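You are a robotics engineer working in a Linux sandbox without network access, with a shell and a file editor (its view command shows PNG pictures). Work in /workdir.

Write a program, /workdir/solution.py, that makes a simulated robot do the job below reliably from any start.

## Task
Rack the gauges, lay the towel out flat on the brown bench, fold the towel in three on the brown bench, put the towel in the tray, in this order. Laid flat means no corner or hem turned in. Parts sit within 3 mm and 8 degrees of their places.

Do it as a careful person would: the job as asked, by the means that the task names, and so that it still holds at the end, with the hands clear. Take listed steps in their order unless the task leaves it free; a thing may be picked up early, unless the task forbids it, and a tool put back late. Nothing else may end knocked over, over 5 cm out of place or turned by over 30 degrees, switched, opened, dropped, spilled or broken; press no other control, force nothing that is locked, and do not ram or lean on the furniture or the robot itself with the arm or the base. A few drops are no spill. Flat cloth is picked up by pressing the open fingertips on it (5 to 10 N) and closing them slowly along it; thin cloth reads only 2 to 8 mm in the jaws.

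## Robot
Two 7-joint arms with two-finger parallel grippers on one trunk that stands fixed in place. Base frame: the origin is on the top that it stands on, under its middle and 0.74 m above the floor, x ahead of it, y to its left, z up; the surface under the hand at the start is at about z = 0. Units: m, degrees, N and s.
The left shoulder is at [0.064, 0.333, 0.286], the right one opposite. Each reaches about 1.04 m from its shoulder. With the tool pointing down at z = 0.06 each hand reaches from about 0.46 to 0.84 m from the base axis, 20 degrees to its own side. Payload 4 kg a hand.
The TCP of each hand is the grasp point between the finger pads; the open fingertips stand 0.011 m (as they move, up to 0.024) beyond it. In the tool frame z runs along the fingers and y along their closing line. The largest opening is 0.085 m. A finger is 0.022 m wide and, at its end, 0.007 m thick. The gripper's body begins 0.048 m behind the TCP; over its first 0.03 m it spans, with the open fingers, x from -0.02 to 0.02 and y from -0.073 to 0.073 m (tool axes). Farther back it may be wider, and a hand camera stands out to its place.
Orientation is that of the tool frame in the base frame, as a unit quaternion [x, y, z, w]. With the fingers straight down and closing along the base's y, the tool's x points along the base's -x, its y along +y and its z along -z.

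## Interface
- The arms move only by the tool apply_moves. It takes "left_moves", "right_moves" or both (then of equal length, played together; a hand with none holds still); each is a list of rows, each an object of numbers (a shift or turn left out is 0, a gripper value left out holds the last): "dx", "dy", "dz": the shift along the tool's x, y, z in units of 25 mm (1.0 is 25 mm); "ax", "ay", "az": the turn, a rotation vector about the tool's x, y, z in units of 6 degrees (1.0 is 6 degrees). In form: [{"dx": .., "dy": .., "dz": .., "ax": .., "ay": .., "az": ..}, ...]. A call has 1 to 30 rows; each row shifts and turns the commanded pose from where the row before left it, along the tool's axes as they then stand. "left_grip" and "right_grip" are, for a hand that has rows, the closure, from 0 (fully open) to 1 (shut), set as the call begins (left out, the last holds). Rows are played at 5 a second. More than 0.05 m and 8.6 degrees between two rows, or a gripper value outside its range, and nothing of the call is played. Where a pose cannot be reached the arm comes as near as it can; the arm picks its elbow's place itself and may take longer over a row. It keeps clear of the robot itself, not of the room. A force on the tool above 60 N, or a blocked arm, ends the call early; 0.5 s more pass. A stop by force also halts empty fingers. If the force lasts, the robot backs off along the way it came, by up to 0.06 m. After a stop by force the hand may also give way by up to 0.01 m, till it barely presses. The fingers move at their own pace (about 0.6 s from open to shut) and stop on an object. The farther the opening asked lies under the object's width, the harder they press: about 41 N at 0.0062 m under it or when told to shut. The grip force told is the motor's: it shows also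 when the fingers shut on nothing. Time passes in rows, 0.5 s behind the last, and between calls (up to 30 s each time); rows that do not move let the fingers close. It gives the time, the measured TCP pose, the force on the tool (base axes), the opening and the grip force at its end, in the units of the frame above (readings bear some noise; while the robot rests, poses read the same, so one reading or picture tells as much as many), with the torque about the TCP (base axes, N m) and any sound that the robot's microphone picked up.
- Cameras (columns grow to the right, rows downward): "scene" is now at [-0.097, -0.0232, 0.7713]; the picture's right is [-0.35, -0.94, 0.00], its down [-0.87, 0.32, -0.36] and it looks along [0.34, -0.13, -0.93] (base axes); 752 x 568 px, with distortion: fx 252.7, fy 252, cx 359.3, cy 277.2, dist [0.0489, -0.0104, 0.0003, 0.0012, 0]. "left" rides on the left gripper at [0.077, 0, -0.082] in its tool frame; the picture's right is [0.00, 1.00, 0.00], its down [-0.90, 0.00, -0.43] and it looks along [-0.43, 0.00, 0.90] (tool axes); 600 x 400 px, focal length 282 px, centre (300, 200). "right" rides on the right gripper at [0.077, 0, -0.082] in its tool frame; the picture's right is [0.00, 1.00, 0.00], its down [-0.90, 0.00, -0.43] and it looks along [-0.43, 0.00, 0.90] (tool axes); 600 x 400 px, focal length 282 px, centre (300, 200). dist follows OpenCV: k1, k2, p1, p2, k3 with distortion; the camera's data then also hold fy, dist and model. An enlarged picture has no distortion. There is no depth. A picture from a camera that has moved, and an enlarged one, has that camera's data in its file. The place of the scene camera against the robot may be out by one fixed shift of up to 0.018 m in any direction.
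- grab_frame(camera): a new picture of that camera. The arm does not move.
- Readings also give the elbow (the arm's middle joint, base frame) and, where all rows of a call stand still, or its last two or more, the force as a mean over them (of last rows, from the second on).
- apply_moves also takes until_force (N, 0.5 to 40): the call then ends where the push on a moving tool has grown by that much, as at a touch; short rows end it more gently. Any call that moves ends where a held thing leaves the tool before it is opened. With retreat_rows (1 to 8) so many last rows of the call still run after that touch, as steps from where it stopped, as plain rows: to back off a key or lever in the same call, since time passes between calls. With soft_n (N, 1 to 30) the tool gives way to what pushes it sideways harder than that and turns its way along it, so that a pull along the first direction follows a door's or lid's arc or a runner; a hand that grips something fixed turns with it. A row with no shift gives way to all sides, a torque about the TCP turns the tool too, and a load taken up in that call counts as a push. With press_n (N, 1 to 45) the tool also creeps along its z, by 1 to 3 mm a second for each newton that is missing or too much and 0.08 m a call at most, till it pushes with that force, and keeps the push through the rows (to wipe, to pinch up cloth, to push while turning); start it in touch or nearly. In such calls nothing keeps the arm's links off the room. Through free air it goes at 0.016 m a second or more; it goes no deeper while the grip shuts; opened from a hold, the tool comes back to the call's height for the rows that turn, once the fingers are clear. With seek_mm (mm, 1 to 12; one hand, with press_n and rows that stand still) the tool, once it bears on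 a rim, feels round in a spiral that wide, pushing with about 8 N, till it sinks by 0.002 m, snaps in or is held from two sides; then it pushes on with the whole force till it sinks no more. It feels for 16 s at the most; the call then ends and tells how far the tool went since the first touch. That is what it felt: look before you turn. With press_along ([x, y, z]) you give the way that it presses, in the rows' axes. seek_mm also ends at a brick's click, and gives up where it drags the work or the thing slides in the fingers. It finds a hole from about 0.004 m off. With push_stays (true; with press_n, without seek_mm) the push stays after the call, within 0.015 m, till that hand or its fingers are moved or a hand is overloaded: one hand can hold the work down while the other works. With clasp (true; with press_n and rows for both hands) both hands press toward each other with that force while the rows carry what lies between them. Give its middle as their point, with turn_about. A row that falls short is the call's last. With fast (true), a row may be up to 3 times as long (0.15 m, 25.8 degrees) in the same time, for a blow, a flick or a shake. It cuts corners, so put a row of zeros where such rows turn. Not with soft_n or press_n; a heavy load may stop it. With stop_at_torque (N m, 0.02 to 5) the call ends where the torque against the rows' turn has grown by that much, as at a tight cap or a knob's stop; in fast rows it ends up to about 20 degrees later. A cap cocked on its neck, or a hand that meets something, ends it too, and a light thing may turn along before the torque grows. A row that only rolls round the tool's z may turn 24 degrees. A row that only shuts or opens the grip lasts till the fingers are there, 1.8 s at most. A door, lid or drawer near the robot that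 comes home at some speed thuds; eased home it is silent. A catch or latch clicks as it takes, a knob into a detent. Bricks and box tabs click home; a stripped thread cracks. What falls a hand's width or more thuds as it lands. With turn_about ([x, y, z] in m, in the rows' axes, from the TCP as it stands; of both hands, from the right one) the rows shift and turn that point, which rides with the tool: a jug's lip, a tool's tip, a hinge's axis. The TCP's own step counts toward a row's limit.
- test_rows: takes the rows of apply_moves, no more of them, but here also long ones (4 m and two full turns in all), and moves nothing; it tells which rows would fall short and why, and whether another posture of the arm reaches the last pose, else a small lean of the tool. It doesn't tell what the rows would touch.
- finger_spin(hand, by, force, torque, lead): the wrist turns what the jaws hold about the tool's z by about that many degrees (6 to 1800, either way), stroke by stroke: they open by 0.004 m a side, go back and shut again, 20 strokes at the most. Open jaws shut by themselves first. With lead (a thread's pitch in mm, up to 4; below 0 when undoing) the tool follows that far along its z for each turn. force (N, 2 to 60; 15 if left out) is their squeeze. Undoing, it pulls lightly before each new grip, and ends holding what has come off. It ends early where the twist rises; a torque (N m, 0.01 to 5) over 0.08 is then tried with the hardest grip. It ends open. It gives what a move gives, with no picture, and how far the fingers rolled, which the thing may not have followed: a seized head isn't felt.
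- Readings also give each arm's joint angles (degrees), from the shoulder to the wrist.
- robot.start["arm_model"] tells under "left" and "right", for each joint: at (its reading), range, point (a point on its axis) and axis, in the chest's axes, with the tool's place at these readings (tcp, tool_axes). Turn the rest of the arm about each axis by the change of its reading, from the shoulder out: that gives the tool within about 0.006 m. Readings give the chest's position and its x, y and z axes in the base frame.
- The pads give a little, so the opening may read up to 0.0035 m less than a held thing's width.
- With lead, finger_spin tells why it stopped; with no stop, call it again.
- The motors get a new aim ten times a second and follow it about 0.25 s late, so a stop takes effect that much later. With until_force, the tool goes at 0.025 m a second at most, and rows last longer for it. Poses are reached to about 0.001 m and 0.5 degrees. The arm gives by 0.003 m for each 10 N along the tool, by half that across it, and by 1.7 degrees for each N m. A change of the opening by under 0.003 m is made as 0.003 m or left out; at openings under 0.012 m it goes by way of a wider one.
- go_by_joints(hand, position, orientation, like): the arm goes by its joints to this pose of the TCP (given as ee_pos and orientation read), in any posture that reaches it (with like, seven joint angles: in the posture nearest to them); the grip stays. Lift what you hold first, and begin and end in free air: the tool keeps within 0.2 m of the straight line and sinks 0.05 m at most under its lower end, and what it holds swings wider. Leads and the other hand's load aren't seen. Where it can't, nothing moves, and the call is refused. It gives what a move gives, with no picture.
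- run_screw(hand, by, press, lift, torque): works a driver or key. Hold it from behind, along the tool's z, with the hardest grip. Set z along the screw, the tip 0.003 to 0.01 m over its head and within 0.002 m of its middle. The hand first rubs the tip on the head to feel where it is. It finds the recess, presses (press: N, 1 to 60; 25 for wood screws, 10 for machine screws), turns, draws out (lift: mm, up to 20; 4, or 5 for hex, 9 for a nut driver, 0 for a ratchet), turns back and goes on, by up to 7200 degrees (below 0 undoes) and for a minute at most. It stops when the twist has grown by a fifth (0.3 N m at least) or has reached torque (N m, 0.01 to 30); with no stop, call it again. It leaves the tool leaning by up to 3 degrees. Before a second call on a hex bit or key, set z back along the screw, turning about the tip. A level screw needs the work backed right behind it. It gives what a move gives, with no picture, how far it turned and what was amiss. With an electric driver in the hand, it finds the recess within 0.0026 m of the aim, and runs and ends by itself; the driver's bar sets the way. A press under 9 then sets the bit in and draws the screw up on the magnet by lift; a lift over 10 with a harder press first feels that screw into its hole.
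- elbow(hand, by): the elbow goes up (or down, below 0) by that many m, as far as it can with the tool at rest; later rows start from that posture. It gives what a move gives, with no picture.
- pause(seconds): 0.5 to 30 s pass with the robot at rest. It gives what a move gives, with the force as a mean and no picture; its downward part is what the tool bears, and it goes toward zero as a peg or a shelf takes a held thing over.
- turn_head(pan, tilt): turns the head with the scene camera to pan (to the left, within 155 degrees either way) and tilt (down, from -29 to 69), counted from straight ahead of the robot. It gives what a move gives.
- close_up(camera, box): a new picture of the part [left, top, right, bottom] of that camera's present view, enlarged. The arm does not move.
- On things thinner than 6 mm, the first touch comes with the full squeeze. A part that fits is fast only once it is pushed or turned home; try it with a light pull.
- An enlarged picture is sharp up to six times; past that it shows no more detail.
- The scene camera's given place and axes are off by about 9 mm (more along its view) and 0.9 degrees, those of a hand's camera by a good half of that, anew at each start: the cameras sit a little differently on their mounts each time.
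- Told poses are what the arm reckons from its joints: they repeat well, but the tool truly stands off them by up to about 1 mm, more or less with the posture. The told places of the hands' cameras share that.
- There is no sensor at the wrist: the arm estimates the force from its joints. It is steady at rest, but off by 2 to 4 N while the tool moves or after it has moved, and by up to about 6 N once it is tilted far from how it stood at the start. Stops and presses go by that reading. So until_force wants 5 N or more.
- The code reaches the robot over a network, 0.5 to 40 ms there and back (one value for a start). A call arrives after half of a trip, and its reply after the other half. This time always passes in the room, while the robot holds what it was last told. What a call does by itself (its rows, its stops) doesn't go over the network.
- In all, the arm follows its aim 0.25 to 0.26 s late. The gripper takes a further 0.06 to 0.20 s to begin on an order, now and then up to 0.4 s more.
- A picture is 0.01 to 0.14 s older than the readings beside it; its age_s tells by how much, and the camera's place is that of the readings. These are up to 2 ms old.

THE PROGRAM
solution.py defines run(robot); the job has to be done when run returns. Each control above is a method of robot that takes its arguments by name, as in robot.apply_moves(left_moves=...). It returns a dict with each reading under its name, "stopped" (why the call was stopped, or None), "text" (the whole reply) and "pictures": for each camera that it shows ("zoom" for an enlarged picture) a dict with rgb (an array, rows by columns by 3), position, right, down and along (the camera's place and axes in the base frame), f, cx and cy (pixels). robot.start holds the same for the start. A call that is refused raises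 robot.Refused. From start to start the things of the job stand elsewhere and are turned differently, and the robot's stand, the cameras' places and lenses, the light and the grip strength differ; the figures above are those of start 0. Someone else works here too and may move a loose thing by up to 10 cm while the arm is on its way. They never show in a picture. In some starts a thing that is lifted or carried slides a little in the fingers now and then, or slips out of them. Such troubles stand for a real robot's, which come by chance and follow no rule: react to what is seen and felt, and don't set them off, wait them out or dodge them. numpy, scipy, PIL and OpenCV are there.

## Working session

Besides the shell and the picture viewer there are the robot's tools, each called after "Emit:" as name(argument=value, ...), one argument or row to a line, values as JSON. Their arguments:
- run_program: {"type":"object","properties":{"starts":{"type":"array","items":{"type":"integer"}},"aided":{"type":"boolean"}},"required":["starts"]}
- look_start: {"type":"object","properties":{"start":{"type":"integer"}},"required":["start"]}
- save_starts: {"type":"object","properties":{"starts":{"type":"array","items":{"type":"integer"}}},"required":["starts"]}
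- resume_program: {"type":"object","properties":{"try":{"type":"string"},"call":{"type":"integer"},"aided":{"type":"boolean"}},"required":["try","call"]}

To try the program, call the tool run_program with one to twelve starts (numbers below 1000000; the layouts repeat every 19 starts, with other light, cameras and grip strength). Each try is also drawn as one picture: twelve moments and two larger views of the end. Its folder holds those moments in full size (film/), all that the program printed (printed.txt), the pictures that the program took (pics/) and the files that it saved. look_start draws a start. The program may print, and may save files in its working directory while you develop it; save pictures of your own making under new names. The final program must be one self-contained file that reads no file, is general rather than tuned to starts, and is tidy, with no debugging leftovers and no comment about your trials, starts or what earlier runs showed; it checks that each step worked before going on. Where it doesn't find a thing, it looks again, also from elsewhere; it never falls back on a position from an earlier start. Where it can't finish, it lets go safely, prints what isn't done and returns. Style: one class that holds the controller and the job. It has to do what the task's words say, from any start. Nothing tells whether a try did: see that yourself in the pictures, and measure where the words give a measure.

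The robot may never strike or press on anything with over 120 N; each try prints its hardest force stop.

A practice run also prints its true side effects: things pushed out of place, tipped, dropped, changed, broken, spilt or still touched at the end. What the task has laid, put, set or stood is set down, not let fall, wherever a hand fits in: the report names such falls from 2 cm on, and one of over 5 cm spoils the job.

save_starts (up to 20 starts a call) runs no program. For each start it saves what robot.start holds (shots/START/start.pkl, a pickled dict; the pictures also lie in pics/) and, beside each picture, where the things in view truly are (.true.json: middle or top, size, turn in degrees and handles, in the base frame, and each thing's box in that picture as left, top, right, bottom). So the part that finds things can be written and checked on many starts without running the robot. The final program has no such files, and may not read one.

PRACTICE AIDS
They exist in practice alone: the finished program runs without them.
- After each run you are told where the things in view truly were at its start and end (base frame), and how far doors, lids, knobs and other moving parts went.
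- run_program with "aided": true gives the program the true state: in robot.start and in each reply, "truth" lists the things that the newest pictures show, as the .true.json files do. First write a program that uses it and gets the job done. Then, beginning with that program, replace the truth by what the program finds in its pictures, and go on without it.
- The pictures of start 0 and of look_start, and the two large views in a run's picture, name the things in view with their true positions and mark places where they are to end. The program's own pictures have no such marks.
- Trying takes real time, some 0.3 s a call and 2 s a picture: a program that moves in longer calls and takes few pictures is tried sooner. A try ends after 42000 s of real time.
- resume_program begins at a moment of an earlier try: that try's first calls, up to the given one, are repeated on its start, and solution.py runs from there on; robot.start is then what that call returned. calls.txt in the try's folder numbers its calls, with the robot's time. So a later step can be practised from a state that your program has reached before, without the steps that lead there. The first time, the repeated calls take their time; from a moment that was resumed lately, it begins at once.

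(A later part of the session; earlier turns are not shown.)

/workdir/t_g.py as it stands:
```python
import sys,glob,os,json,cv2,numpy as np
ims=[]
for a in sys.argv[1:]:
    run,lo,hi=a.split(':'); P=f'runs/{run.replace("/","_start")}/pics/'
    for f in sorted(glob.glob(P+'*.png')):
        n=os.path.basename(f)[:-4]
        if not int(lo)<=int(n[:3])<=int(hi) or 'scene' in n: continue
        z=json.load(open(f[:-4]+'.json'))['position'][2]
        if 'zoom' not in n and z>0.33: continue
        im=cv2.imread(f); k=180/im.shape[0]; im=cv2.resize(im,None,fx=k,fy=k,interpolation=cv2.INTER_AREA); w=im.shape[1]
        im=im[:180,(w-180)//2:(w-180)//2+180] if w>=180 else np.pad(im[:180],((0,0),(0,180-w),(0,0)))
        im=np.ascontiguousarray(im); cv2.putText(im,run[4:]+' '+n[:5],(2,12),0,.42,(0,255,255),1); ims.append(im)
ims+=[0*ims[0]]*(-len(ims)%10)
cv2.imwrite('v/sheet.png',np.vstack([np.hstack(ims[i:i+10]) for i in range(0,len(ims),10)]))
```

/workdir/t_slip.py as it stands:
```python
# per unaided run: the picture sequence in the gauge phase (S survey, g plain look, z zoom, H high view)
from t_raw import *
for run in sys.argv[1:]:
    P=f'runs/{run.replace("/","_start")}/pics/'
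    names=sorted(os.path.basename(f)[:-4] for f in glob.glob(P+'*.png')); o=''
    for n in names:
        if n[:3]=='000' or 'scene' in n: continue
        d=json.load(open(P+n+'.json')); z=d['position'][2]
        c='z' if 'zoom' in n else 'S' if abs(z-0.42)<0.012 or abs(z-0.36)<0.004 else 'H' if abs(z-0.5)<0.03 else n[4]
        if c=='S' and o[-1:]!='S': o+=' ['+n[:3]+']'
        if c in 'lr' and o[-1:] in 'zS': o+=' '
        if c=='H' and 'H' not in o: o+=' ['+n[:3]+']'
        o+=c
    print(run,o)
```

View /workdir/v/sheet.png

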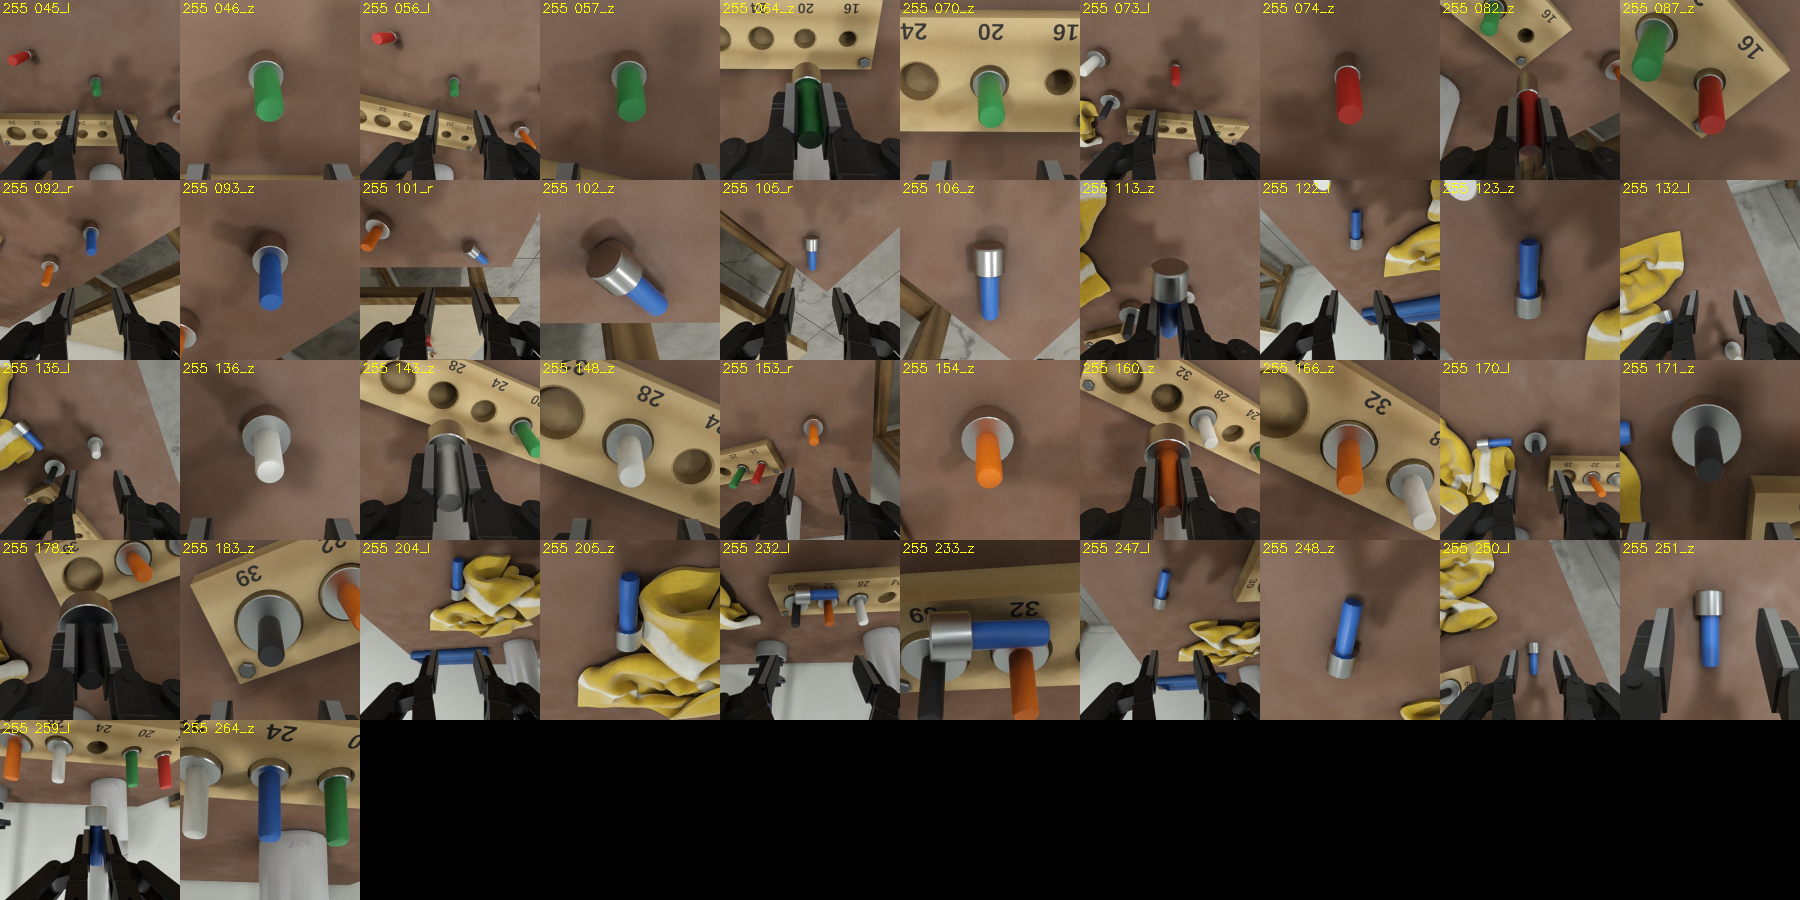

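```bash
cd /workdir && python3 t_g.py 025/247:70:110 025/251:65:182 025/254:70:135 025/257:25:202
```

```text
(no output)
```

View /workdir/v/sheet.png

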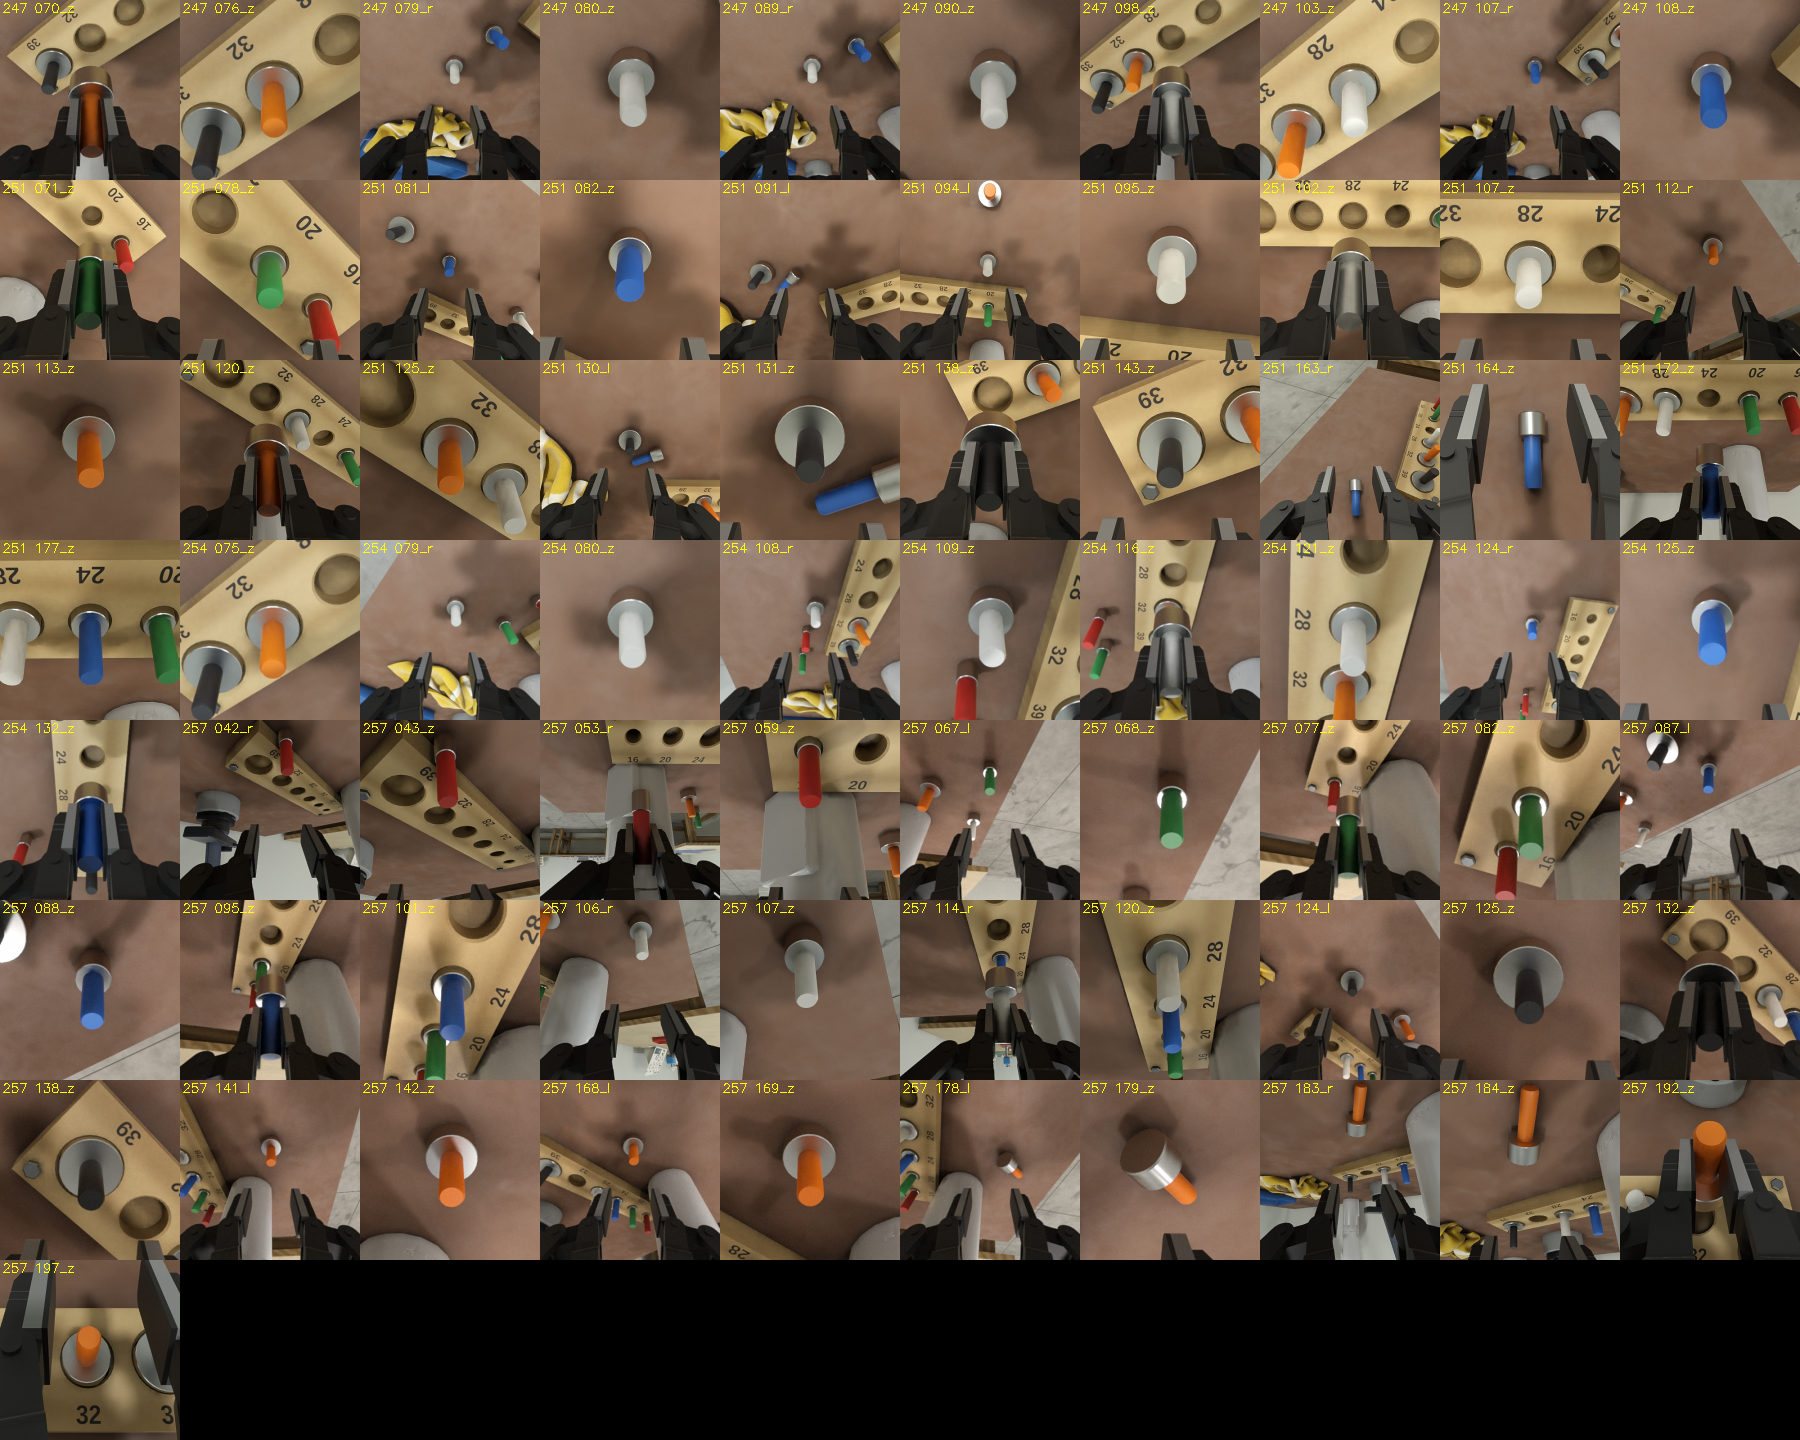

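```bash
cd /workdir && cmp solution.py keep_025.py && cmp solution.py runs/025_start258/solution.py && echo same
```

```text
same
```

Emit:
run_program(
  starts=[259,260,261,262,263,264,265,266,267,268,269,270],
)

```text
start 259: the program ran to its end; ended at 634 s after 290 calls; force stops 0; side effects: none; picture: runs/026_start259/film.png
truly, at the start (base frame, m): red plug gauge middle [0.351, -0.2, 0.03], turned 118.0 degrees; green plug gauge middle [0.361, 0.019, 0.03], turned 85.0 degrees; blue plug gauge middle [0.423, -0.241, 0.03], turned -61.0 degrees; white plug gauge middle [0.346, -0.063, 0.03], turned -7.0 degrees; orange plug gauge middle [0.381, -0.451, 0.03], turned 80.0 degrees; black plug gauge middle [0.37, -0.378, 0.03], turned 136.0 degrees; towel middle [0.275, 0.097, 0.023], its own corners [[0.32, 0.01, 0.003], [0.248, 0.082, 0.003], [0.237, 0.066, 0.073], [0.382, 0.249, 0.005]], 28% lying open; brown bench top [0.145, 0.13, 0.0], turned 90.0 degrees
truly, at the end (base frame, m): red plug gauge middle [0.235, -0.354, 0.036], turned 155.0 degrees; green plug gauge middle [0.234, -0.311, 0.036], turned 85.0 degrees; blue plug gauge middle [0.235, -0.267, 0.036], turned -61.0 degrees; white plug gauge middle [0.235, -0.222, 0.036], turned 0.0 degrees; orange plug gauge middle [0.235, -0.175, 0.036], turned 96.0 degrees; black plug gauge middle [0.235, -0.124, 0.036], turned 129.0 degrees; towel middle [0.192, 0.541, 0.015], its own corners [[0.048, 0.582, 0.015], [0.322, 0.607, 0.019], [0.334, 0.489, 0.024], [0.07, 0.458, 0.022]], 33% lying open; brown bench top [0.145, 0.13, 0.0], turned 90.0 degrees; tray top [0.195, 0.551, 0.004], turned 92.0 degrees; blue tray middle [0.195, 0.551, 0.018], turned 92.0 degrees
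Done.

start 260: the program ran to its end; ended at 584 s after 278 calls; force stops 0; side effects: none; picture: runs/026_start260/film.png
truly, at the start (base frame, m): red plug gauge middle [0.297, -0.39, 0.03], turned -58.0 degrees; green plug gauge middle [0.38, -0.317, 0.03], turned -123.0 degrees; blue plug gauge middle [0.373, -0.255, 0.03], turned 157.0 degrees; white plug gauge middle [0.43, 0.028, 0.03], turned 31.0 degrees; orange plug gauge middle [0.408, -0.116, 0.03], turned 66.0 degrees; black plug gauge middle [0.335, -0.18, 0.03], turned -91.0 degrees; towel middle [0.286, 0.184, 0.023], its own corners [[0.283, 0.088, 0.003], [0.222, 0.184, 0.004], [0.219, 0.19, 0.04], [0.456, 0.273, 0.003]], 28% lying open; brown bench top [0.145, 0.13, 0.0], turned 90.0 degrees
truly, at the end (base frame, m): red plug gauge middle [0.235, -0.353, 0.036], turned -51.0 degrees; green plug gauge middle [0.235, -0.31, 0.036], turned -153.0 degrees; blue plug gauge middle [0.235, -0.266, 0.036], turned 149.0 degrees; white plug gauge middle [0.235, -0.221, 0.036], turned 1.0 degrees; orange plug gauge middle [0.235, -0.175, 0.036], turned 51.0 degrees; black plug gauge middle [0.236, -0.123, 0.036], turned -84.0 degrees; towel middle [0.182, 0.571, 0.015], its own corners [[0.31, 0.645, 0.015], [0.037, 0.6, 0.013], [0.068, 0.495, 0.052], [0.324, 0.524, 0.032]], 33% lying open; brown bench top [0.145, 0.13, 0.0], turned 90.0 degrees; tray top [0.187, 0.579, 0.004], turned 96.0 degrees; blue tray middle [0.187, 0.579, 0.018], turned 96.0 degrees
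Done.

start 261: the program ran to its end; ended at 633 s after 287 calls; force stops 0; side effects: none; picture: runs/026_start261/film.png
truly, at the start (base frame, m): red plug gauge middle [0.362, -0.254, 0.03], turned 53.0 degrees; green plug gauge middle [0.428, -0.171, 0.03], turned -101.0 degrees; blue plug gauge middle [0.472, -0.119, 0.03], turned -62.0 degrees; white plug gauge middle [0.484, 0.045, 0.03], turned 163.0 degrees; orange plug gauge middle [0.389, -0.108, 0.03], turned -79.0 degrees; black plug gauge middle [0.429, -0.355, 0.03], turned -29.0 degrees; towel middle [0.223, 0.183, 0.02], its own corners [[0.279, 0.108, 0.003], [0.191, 0.164, 0.003], [0.142, 0.165, 0.027], [0.321, 0.347, 0.005]], 30% lying open; brown bench top [0.145, 0.13, 0.0], turned 90.0 degrees; blue tray middle [0.218, 0.555, 0.018], turned 94.0 degrees
truly, at the end (base frame, m): red plug gauge middle [0.235, -0.354, 0.036], turned 99.0 degrees; green plug gauge middle [0.234, -0.31, 0.036], turned -109.0 degrees; blue plug gauge middle [0.234, -0.266, 0.036], turned -61.0 degrees; white plug gauge middle [0.235, -0.222, 0.036], turned 163.0 degrees; orange plug gauge middle [0.235, -0.175, 0.036], turned -86.0 degrees; black plug gauge middle [0.235, -0.124, 0.036], turned -7.0 degrees; towel middle [0.215, 0.55, 0.016], its own corners [[0.344, 0.611, 0.017], [0.078, 0.59, 0.018], [0.093, 0.476, 0.023], [0.354, 0.489, 0.026]], 33% lying open; brown bench top [0.145, 0.13, 0.0], turned 90.0 degrees; tray top [0.215, 0.558, 0.004], turned 95.0 degrees; blue tray middle [0.215, 0.558, 0.018], turned 95.0 degrees
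Done.

start 262: the program ran to its end; ended at 552 s after 272 calls; force stops 0; side effects: none; picture: runs/026_start262/film.png
truly, at the start (base frame, m): red plug gauge middle [0.308, -0.12, 0.03], turned 48.0 degrees; green plug gauge middle [0.289, -0.277, 0.03], turned -129.0 degrees; blue plug gauge middle [0.392, -0.001, 0.03], turned -22.0 degrees; white plug gauge middle [0.418, -0.242, 0.03], turned 157.0 degrees; orange plug gauge middle [0.423, -0.058, 0.03], turned 137.0 degrees; black plug gauge middle [0.36, -0.128, 0.03], turned -157.0 degrees; towel middle [0.328, 0.138, 0.02], its own corners [[0.361, 0.034, 0.003], [0.279, 0.124, 0.003], [0.294, 0.122, 0.041], [0.483, 0.257, 0.003]], 32% lying open; brown bench top [0.145, 0.18, 0.0], turned 90.0 degrees; blue tray middle [0.191, 0.586, 0.018], turned 100.0 degrees
truly, at the end (base frame, m): red plug gauge middle [0.235, -0.303, 0.036], turned 48.0 degrees; green plug gauge middle [0.235, -0.261, 0.036], turned -137.0 degrees; blue plug gauge middle [0.235, -0.217, 0.036], turned -22.0 degrees; white plug gauge middle [0.235, -0.171, 0.036], turned 156.0 degrees; orange plug gauge middle [0.235, -0.124, 0.036], turned 100.0 degrees; black plug gauge middle [0.235, -0.074, 0.036], turned 166.0 degrees; towel middle [0.189, 0.579, 0.014], its own corners [[0.04, 0.6, 0.017], [0.305, 0.66, 0.013], [0.341, 0.542, 0.011], [0.083, 0.471, 0.015]], 36% lying open; brown bench top [0.145, 0.18, 0.0], turned 90.0 degrees; tray top [0.191, 0.59, 0.004], turned 100.0 degrees; blue tray middle [0.191, 0.59, 0.018], turned 100.0 degrees
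Done.

start 263: the program ran to its end; ended at 706 s after 317 calls; force stops 0; side effects: none; picture: runs/026_start263/film.png
truly, at the start (base frame, m): red plug gauge middle [0.147, 0.111, 0.03], turned 6.0 degrees; green plug gauge middle [0.157, 0.07, 0.03], turned 26.0 degrees; blue plug gauge middle [0.111, 0.167, 0.03], turned -157.0 degrees; white plug gauge middle [0.135, -0.07, 0.03], turned 100.0 degrees; orange plug gauge middle [0.043, 0.185, 0.03], turned -7.0 degrees; black plug gauge middle [0.188, -0.158, 0.03], turned 57.0 degrees; towel middle [0.24, -0.32, 0.02], its own corners [[0.182, -0.248, 0.003], [0.269, -0.303, 0.003], [0.283, -0.29, 0.064], [0.162, -0.456, 0.005]], 29% lying open; brown bench top [0.305, -0.28, 0.0], turned -90.0 degrees; blue tray middle [0.161, -0.574, 0.018], turned -109.0 degrees
truly, at the end (base frame, m): red plug gauge middle [0.214, 0.203, 0.036], turned -16.0 degrees; green plug gauge middle [0.215, 0.16, 0.036], turned 11.0 degrees; blue plug gauge middle [0.215, 0.116, 0.036], turned 165.0 degrees; white plug gauge middle [0.215, 0.072, 0.036], turned 145.0 degrees; orange plug gauge middle [0.215, 0.024, 0.036], turned -21.0 degrees; black plug gauge middle [0.215, -0.027, 0.036], turned 79.0 degrees; towel middle [0.166, -0.578, 0.015], its own corners [[0.065, -0.468, 0.024], [0.318, -0.561, 0.035], [0.277, -0.679, 0.017], [0.019, -0.589, 0.019]], 35% lying open; brown bench top [0.305, -0.28, 0.0], turned -90.0 degrees; tray top [0.161, -0.579, 0.004], turned -110.0 degrees; blue tray middle [0.161, -0.579, 0.018], turned -110.0 degrees
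Done.

start 264: the program ran to its end; ended at 586 s after 273 calls; force stops 0; side effects: none; picture: runs/026_start264/film.png
truly, at the start (base frame, m): red plug gauge middle [0.36, -0.235, 0.03], turned -120.0 degrees; green plug gauge middle [0.285, -0.272, 0.03], turned 146.0 degrees; blue plug gauge middle [0.436, -0.223, 0.03], turned 68.0 degrees; white plug gauge middle [0.367, -0.11, 0.03], turned -94.0 degrees; orange plug gauge middle [0.413, -0.289, 0.03], turned 91.0 degrees; black plug gauge middle [0.297, -0.378, 0.03], turned 65.0 degrees; towel middle [0.245, 0.239, 0.018], its own corners [[0.275, 0.134, 0.003], [0.2, 0.225, 0.003], [0.195, 0.241, 0.021], [0.403, 0.344, 0.003]], 33% lying open; brown bench top [0.145, 0.18, 0.0], turned 90.0 degrees; tray top [0.256, 0.587, 0.004], turned 93.0 degrees
truly, at the end (base frame, m): red plug gauge middle [0.235, -0.303, 0.036], turned -172.0 degrees; green plug gauge middle [0.235, -0.26, 0.036], turned 131.0 degrees; blue plug gauge middle [0.235, -0.216, 0.036], turned 60.0 degrees; white plug gauge middle [0.235, -0.171, 0.036], turned -124.0 degrees; orange plug gauge middle [0.235, -0.125, 0.036], turned 88.0 degrees; black plug gauge middle [0.235, -0.073, 0.036], turned 43.0 degrees; towel middle [0.256, 0.586, 0.013], its own corners [[0.102, 0.612, 0.013], [0.374, 0.654, 0.024], [0.403, 0.519, 0.015], [0.134, 0.505, 0.007]], 38% lying open; brown bench top [0.145, 0.18, 0.0], turned 90.0 degrees; tray top [0.256, 0.592, 0.004], turned 93.0 degrees; blue tray middle [0.256, 0.592, 0.018], turned 93.0 degrees
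Done.

start 265: the program ran to its end; ended at 574 s after 271 calls; force stops 0; side effects: none; picture: runs/026_start265/film.png
truly, at the start (base frame, m): red plug gauge middle [0.423, -0.31, 0.03], turned 166.0 degrees; green plug gauge middle [0.401, -0.131, 0.03], turned -20.0 degrees; blue plug gauge middle [0.35, -0.234, 0.03], turned -47.0 degrees; white plug gauge middle [0.422, -0.074, 0.03], turned 120.0 degrees; orange plug gauge middle [0.408, -0.214, 0.03], turned 26.0 degrees; black plug gauge middle [0.333, -0.076, 0.03], turned 82.0 degrees; towel middle [0.269, 0.126, 0.021], its own corners [[0.257, 0.029, 0.003], [0.202, 0.128, 0.004], [0.205, 0.133, 0.056], [0.436, 0.204, 0.003]], 29% lying open; brown bench top [0.145, 0.13, 0.0], turned 90.0 degrees
truly, at the end (base frame, m): red plug gauge middle [0.234, -0.353, 0.036], turned -156.0 degrees; green plug gauge middle [0.235, -0.311, 0.036], turned -65.0 degrees; blue plug gauge middle [0.234, -0.266, 0.036], turned -62.0 degrees; white plug gauge middle [0.235, -0.22, 0.036], turned 90.0 degrees; orange plug gauge middle [0.236, -0.174, 0.036], turned -19.0 degrees; black plug gauge middle [0.235, -0.124, 0.036], turned 59.0 degrees; towel middle [0.216, 0.565, 0.014], its own corners [[0.354, 0.627, 0.012], [0.079, 0.608, 0.016], [0.088, 0.505, 0.046], [0.358, 0.504, 0.034]], 34% lying open; brown bench top [0.145, 0.13, 0.0], turned 90.0 degrees; tray top [0.221, 0.57, 0.004], turned 94.0 degrees; blue tray middle [0.221, 0.57, 0.018], turned 94.0 degrees
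Done.

start 266: the program ran to its end; ended at 913 s after 410 calls; force stops 0; side effects: none; picture: runs/026_start266/film.png
truly, at the start (base frame, m): red plug gauge middle [0.379, -0.543, 0.03], turned -62.0 degrees; green plug gauge middle [0.334, -0.491, 0.03], turned -141.0 degrees; blue plug gauge middle [0.299, -0.358, 0.03], turned 44.0 degrees; white plug gauge middle [0.323, -0.287, 0.03], turned -49.0 degrees; orange plug gauge middle [0.435, -0.533, 0.03], turned 52.0 degrees; black plug gauge middle [0.397, -0.422, 0.03], turned -169.0 degrees; towel middle [0.264, -0.088, 0.023], its own corners [[0.289, -0.18, 0.003], [0.206, -0.097, 0.003], [0.208, -0.097, 0.058], [0.407, 0.0, 0.049]], 27% lying open; brown bench top [0.145, -0.17, 0.0], turned 90.0 degrees; tray top [0.262, 0.112, 0.004], turned 82.0 degrees; blue tray middle [0.262, 0.112, 0.018], turned 82.0 degrees
truly, at the end (base frame, m): red plug gauge middle [0.235, -0.653, 0.036], turned -100.0 degrees; green plug gauge middle [0.235, -0.609, 0.036], turned 166.0 degrees; blue plug gauge middle [0.235, -0.566, 0.036], turned 52.0 degrees; white plug gauge middle [0.235, -0.521, 0.036], turned -42.0 degrees; orange plug gauge middle [0.235, -0.473, 0.036], turned 23.0 degrees; black plug gauge middle [0.235, -0.423, 0.036], turned 131.0 degrees; towel middle [0.259, 0.108, 0.014], its own corners [[0.407, 0.134, 0.012], [0.136, 0.181, 0.015], [0.116, 0.07, 0.035], [0.378, 0.012, 0.023]], 34% lying open; brown bench top [0.145, -0.17, 0.0], turned 90.0 degrees; tray top [0.265, 0.116, 0.004], turned 82.0 degrees; blue tray middle [0.265, 0.116, 0.018], turned 82.0 degrees
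Done.

start 267: the program ran to its end; ended at 682 s after 314 calls; force stops 0; side effects: none; picture: runs/026_start267/film.png
truly, at the start (base frame, m): red plug gauge middle [0.412, -0.247, 0.03], turned -120.0 degrees; green plug gauge middle [0.349, -0.336, 0.03], turned 67.0 degrees; blue plug gauge middle [0.317, -0.104, 0.03], turned -162.0 degrees; white plug gauge middle [0.472, -0.171, 0.03], turned -97.0 degrees; orange plug gauge middle [0.434, -0.394, 0.03], turned -122.0 degrees; black plug gauge middle [0.46, -0.01, 0.03], turned -155.0 degrees; towel middle [0.335, 0.159, 0.019], its own corners [[0.37, 0.056, 0.003], [0.289, 0.147, 0.003], [0.303, 0.153, 0.061], [0.491, 0.269, 0.005]], 33% lying open; brown bench top [0.145, 0.13, 0.0], turned 90.0 degrees
truly, at the end (base frame, m): red plug gauge middle [0.235, -0.352, 0.036], turned -112.0 degrees; green plug gauge middle [0.235, -0.311, 0.036], turned 75.0 degrees; blue plug gauge middle [0.235, -0.266, 0.036], turned 146.0 degrees; white plug gauge middle [0.235, -0.221, 0.036], turned -112.0 degrees; orange plug gauge middle [0.235, -0.175, 0.036], turned -39.0 degrees; black plug gauge middle [0.235, -0.124, 0.036], turned -178.0 degrees; towel middle [0.19, 0.549, 0.015], its own corners [[0.048, 0.514, 0.041], [0.305, 0.452, 0.015], [0.333, 0.583, 0.018], [0.064, 0.626, 0.021]], 33% lying open; brown bench top [0.145, 0.13, 0.0], turned 90.0 degrees; tray top [0.191, 0.555, 0.004], turned 81.0 degrees; blue tray middle [0.191, 0.555, 0.018], turned 81.0 degrees
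Done.

start 268: the program ran to its end; ended at 635 s after 282 calls; force stops 0; side effects: none; picture: runs/026_start268/film.png
truly, at the start (base frame, m): red plug gauge middle [0.306, -0.296, 0.03], turned 114.0 degrees; green plug gauge middle [0.39, -0.269, 0.03], turned 24.0 degrees; blue plug gauge middle [0.31, -0.245, 0.03], turned 163.0 degrees; white plug gauge middle [0.259, -0.009, 0.03], turned 86.0 degrees; orange plug gauge middle [0.361, -0.389, 0.03], turned 6.0 degrees; black plug gauge middle [0.394, -0.109, 0.03], turned 164.0 degrees; towel middle [0.219, 0.104, 0.019], its own corners [[0.246, 0.004, 0.003], [0.176, 0.091, 0.003], [0.189, 0.087, 0.054], [0.367, 0.226, 0.003]], 32% lying open; brown bench top [0.145, 0.13, 0.0], turned 90.0 degrees
truly, at the end (base frame, m): red plug gauge middle [0.235, -0.353, 0.036], turned 99.0 degrees; green plug gauge middle [0.235, -0.31, 0.036], turned 55.0 degrees; blue plug gauge middle [0.234, -0.267, 0.036], turned 170.0 degrees; white plug gauge middle [0.235, -0.221, 0.036], turned 93.0 degrees; orange plug gauge middle [0.235, -0.174, 0.036], turned 43.0 degrees; black plug gauge middle [0.234, -0.123, 0.036], turned 141.0 degrees; towel middle [0.212, 0.559, 0.016], its own corners [[0.325, 0.657, 0.016], [0.066, 0.57, 0.015], [0.095, 0.457, 0.027], [0.351, 0.539, 0.019]], 33% lying open; brown bench top [0.145, 0.13, 0.0], turned 90.0 degrees; tray top [0.204, 0.571, 0.004], turned 109.0 degrees; blue tray middle [0.204, 0.571, 0.018], turned 109.0 degrees
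Done.

start 269: the program ran to its end; ended at 809 s after 356 calls; force stops 0; side effects: none; picture: runs/026_start269/film.png
truly, at the start (base frame, m): red plug gauge middle [0.315, -0.075, 0.03], turned -103.0 degrees; green plug gauge middle [0.367, 0.001, 0.03], turned 33.0 degrees; blue plug gauge middle [0.247, 0.044, 0.03], turned 140.0 degrees; white plug gauge middle [0.307, 0.065, 0.03], turned -152.0 degrees; orange plug gauge middle [0.388, -0.117, 0.03], turned 157.0 degrees; black plug gauge middle [0.4, -0.369, 0.03], turned -117.0 degrees; towel middle [0.286, 0.169, 0.02], its own corners [[0.308, 0.087, 0.009], [0.26, 0.127, 0.003], [0.209, 0.314, 0.003], [0.434, 0.261, 0.004]], 36% lying open; brown bench top [0.145, 0.18, 0.0], turned 90.0 degrees; blue tray middle [0.168, 0.566, 0.018], turned 80.0 degrees
truly, at the end (base frame, m): red plug gauge middle [0.235, -0.304, 0.036], turned -103.0 degrees; green plug gauge middle [0.235, -0.261, 0.036], turned -26.0 degrees; blue plug gauge middle [0.235, -0.216, 0.036], turned 169.0 degrees; white plug gauge middle [0.235, -0.172, 0.036], turned 155.0 degrees; orange plug gauge middle [0.235, -0.125, 0.036], turned 134.0 degrees; black plug gauge middle [0.235, -0.074, 0.036], turned -121.0 degrees; towel middle [0.168, 0.568, 0.016], its own corners [[0.306, 0.61, 0.019], [0.034, 0.63, 0.013], [0.026, 0.516, 0.02], [0.295, 0.491, 0.035]], 33% lying open; brown bench top [0.145, 0.18, 0.0], turned 90.0 degrees; tray top [0.17, 0.572, 0.004], turned 82.0 degrees; blue tray middle [0.17, 0.572, 0.018], turned 82.0 degrees
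Done.

start 270: the program ran to its end; ended at 655 s after 298 calls; force stops 0; side effects: none; picture: runs/026_start270/film.png
truly, at the start (base frame, m): red plug gauge middle [0.165, -0.365, 0.03], turned -111.0 degrees; green plug gauge middle [0.375, -0.267, 0.03], turned -114.0 degrees; blue plug gauge middle [0.363, -0.104, 0.03], turned 67.0 degrees; white plug gauge middle [0.33, -0.297, 0.03], turned 87.0 degrees; orange plug gauge middle [0.431, -0.286, 0.03], turned -158.0 degrees; black plug gauge middle [0.372, -0.013, 0.03], turned -163.0 degrees; towel middle [0.243, 0.138, 0.023], its own corners [[0.219, 0.039, 0.008], [0.18, 0.145, 0.004], [0.177, 0.156, 0.033], [0.419, 0.21, 0.003]], 29% lying open; brown bench top [0.145, 0.13, 0.0], turned 90.0 degrees; tray top [0.27, 0.564, 0.004], turned 103.0 degrees
truly, at the end (base frame, m): red plug gauge middle [0.236, -0.353, 0.036], turned -90.0 degrees; green plug gauge middle [0.235, -0.31, 0.036], turned -115.0 degrees; blue plug gauge middle [0.235, -0.266, 0.036], turned 101.0 degrees; white plug gauge middle [0.235, -0.221, 0.036], turned 96.0 degrees; orange plug gauge middle [0.235, -0.175, 0.036], turned -166.0 degrees; black plug gauge middle [0.235, -0.124, 0.036], turned 174.0 degrees; towel middle [0.27, 0.559, 0.014], its own corners [[0.396, 0.645, 0.014], [0.13, 0.576, 0.016], [0.162, 0.459, 0.029], [0.42, 0.523, 0.032]], 35% lying open; brown bench top [0.145, 0.13, 0.0], turned 90.0 degrees; tray top [0.267, 0.566, 0.004], turned 104.0 degrees; blue tray middle [0.267, 0.566, 0.018], turned 104.0 degrees
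Done.
```

```bash
cd /workdir; cmp solution.py runs/026_start270/solution.py && echo same; R=$(ls -d runs/026_* | sed 's#runs/##; s#_start#/#'); python3 t_all.py $R; python3 t_slip.py $R
```

```text
same
026/259  lrlrlr [017]SSSSSSS lzzz lzzz lzzz lzzz rzzz rzzz [152]HrlHlrHrlHHlrHrlHHlHrlHHHlH
026/260  lrlrlr [017]SSSSSSS rzzz lzzz lzzz lzzz lzzz lzzz [150]HlHlrHrlHlrHrlHHlHrlHHHlH
026/261  lrlrlr [017]SSSSSSS lzzz lzzz lzzz lzzz lzzz rzzz [151]HlrHrlHrlHlrHrlHHlHrlHHHlH
026/262  lrlrlr [017]SSSSSSS lzzz lzzz lzzz lzzz rzzz lzzz [154]HrlHrlHHlrHrlHHlHrlHHHlH
026/263  lrlrlr [017]SSSSSSS rzzz lzzz rzzz lzzz rzzz rzzz [155]HlHrlHHlrHHrlHHHrlHrlHHrHrlHHHrH
026/264  lrlrlr [017]SSSSSSS lzzz lzzz lzzz rzzz lzzz rzzz [156]HrlHlrHHlrHrlHHlHrlHHHlH
026/265  lrlrlr [017]SSSSSSS rzzz lzzz lzzz lzzz lzzz lzzz [150]HlrHrlHHlrHrlHHlHrlHHHlH
026/266  lrlrlr [017]SSSSSSS rzzz rz rz rzzz rzzz rzzz rzzz rzzz [159]HlHHrlHHrlHHlrHHrlHHlrHHrlHHrlHHrlHlrHHrlHHHrH
026/267  lrlrlr [017]SSSSSSS rzzz lzzz lzzz lzzz rzzz lzzz [153]HrlHHlrHrlHlrHHlrHrlHHlHrlHHHlH
026/268  lrlrlr [017]SSSSSSS lzzz lzzz lzzz lzzz rzzz lzzz [155]HlHrlHlrHHlrHrlHHlHrlHHHlH
026/269  lrlrlr [017]SSSSSSS lzzz lzzz rzzz lzzz lzzz lzzz [157]HlHHlrHHrlHHrlHHrlHHHHrlHlrHrlHHlHrlHHHlH
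026/270  lrlrlr [017]SSSSSSS lzzz lzzz lzzz lzzz rzzz lzzz [159]HlrHlrHrlHHlrHrlHHlHrlHHHlH
```

View /workdir/v/sheet.png

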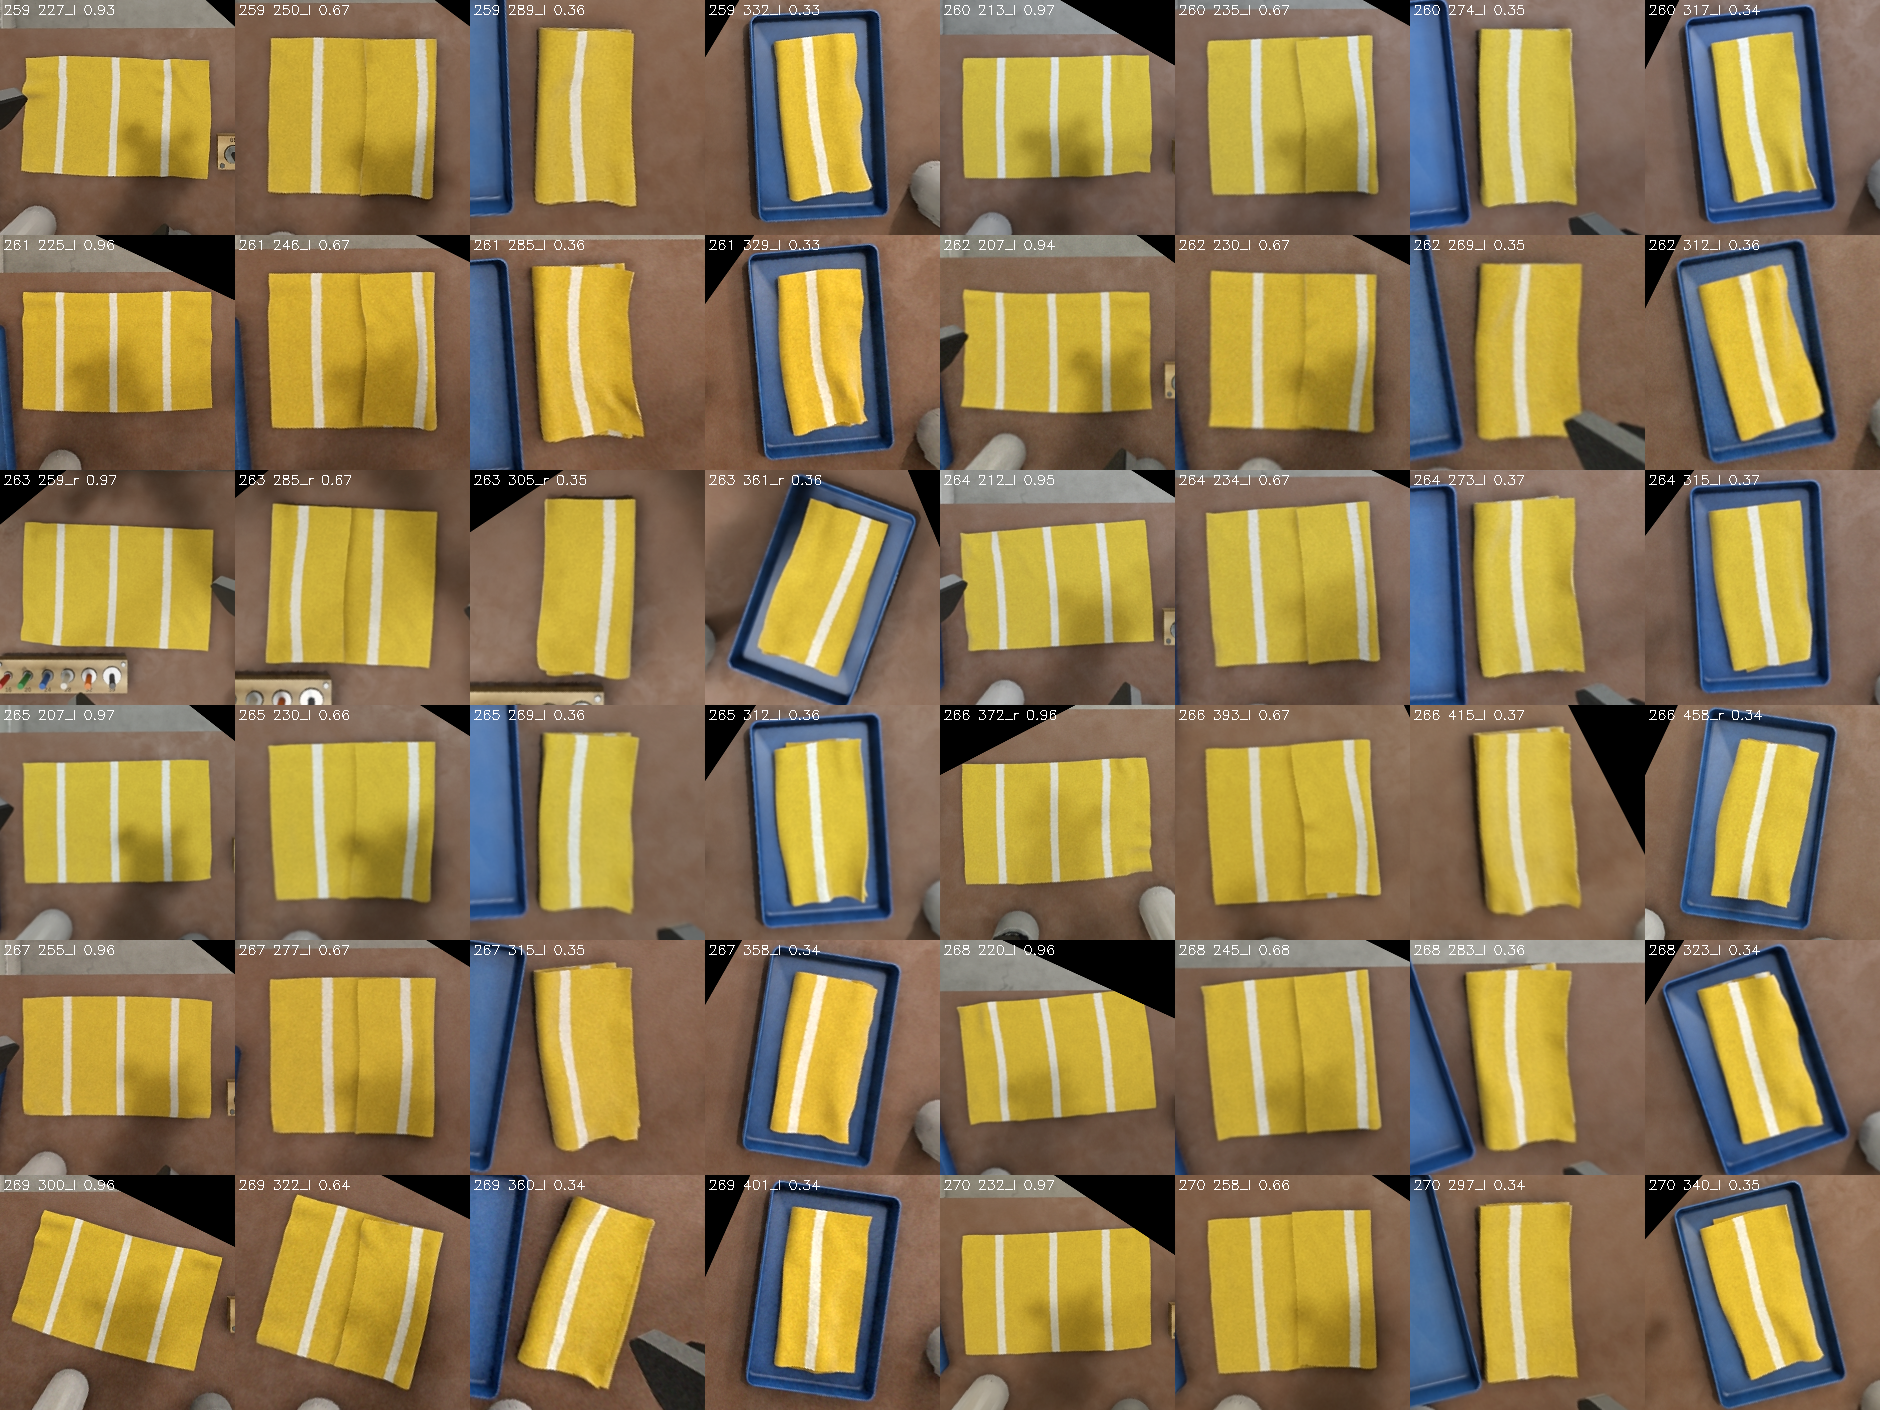

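```bash
cd /workdir && md5sum solution.py runs/026_start270/solution.py runs/025_start247/solution.py && python3 -c "import ast;t=ast.parse(open('solution.py').read());print([ (type(n).__name__,getattr(n,'name','')) for n in t.body if isinstance(n,(ast.ClassDef,ast.FunctionDef))][:60])" && wc -l solution.py && grep -nE "open\(|truth|pickle|imwrite|\.save\(" solution.py; echo ---; cat runs/026_start266/printed.txt; echo ---; ls runs/026_start266; for d in runs/025_start* runs/026_start*; do echo "== $d"; cat $d/printed.txt | head -20; done
```

```text
4dbabfae043393e62d68ef1b817c07ab  solution.py
4dbabfae043393e62d68ef1b817c07ab  runs/026_start270/solution.py
4dbabfae043393e62d68ef1b817c07ab  runs/025_start247/solution.py
[('ClassDef', 'Job'), ('FunctionDef', 'run')]
2067 solution.py
---
Done.
---
calls.txt
film
film.png
pics
printed.txt
solution.py
== runs/025_start247
Done.
== runs/025_start248
Done.
== runs/025_start249
Done.
== runs/025_start250
Done.
== runs/025_start251
Done.
== runs/025_start252
Done.
== runs/025_start253
Done.
== runs/025_start254
Done.
== runs/025_start255
Done.
== runs/025_start256
Done.
== runs/025_start257
Done.
== runs/025_start258
Done.
== runs/026_start259
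Done.
== runs/026_start260
Done.
== runs/026_start261
Done.
== runs/026_start262
Done.
== runs/026_start263
Done.
== runs/026_start264
Done.
== runs/026_start265
Done.
== runs/026_start266
Done.
== runs/026_start267
Done.
== runs/026_start268
Done.
== runs/026_start269
Done.
== runs/026_start270
Done.
```

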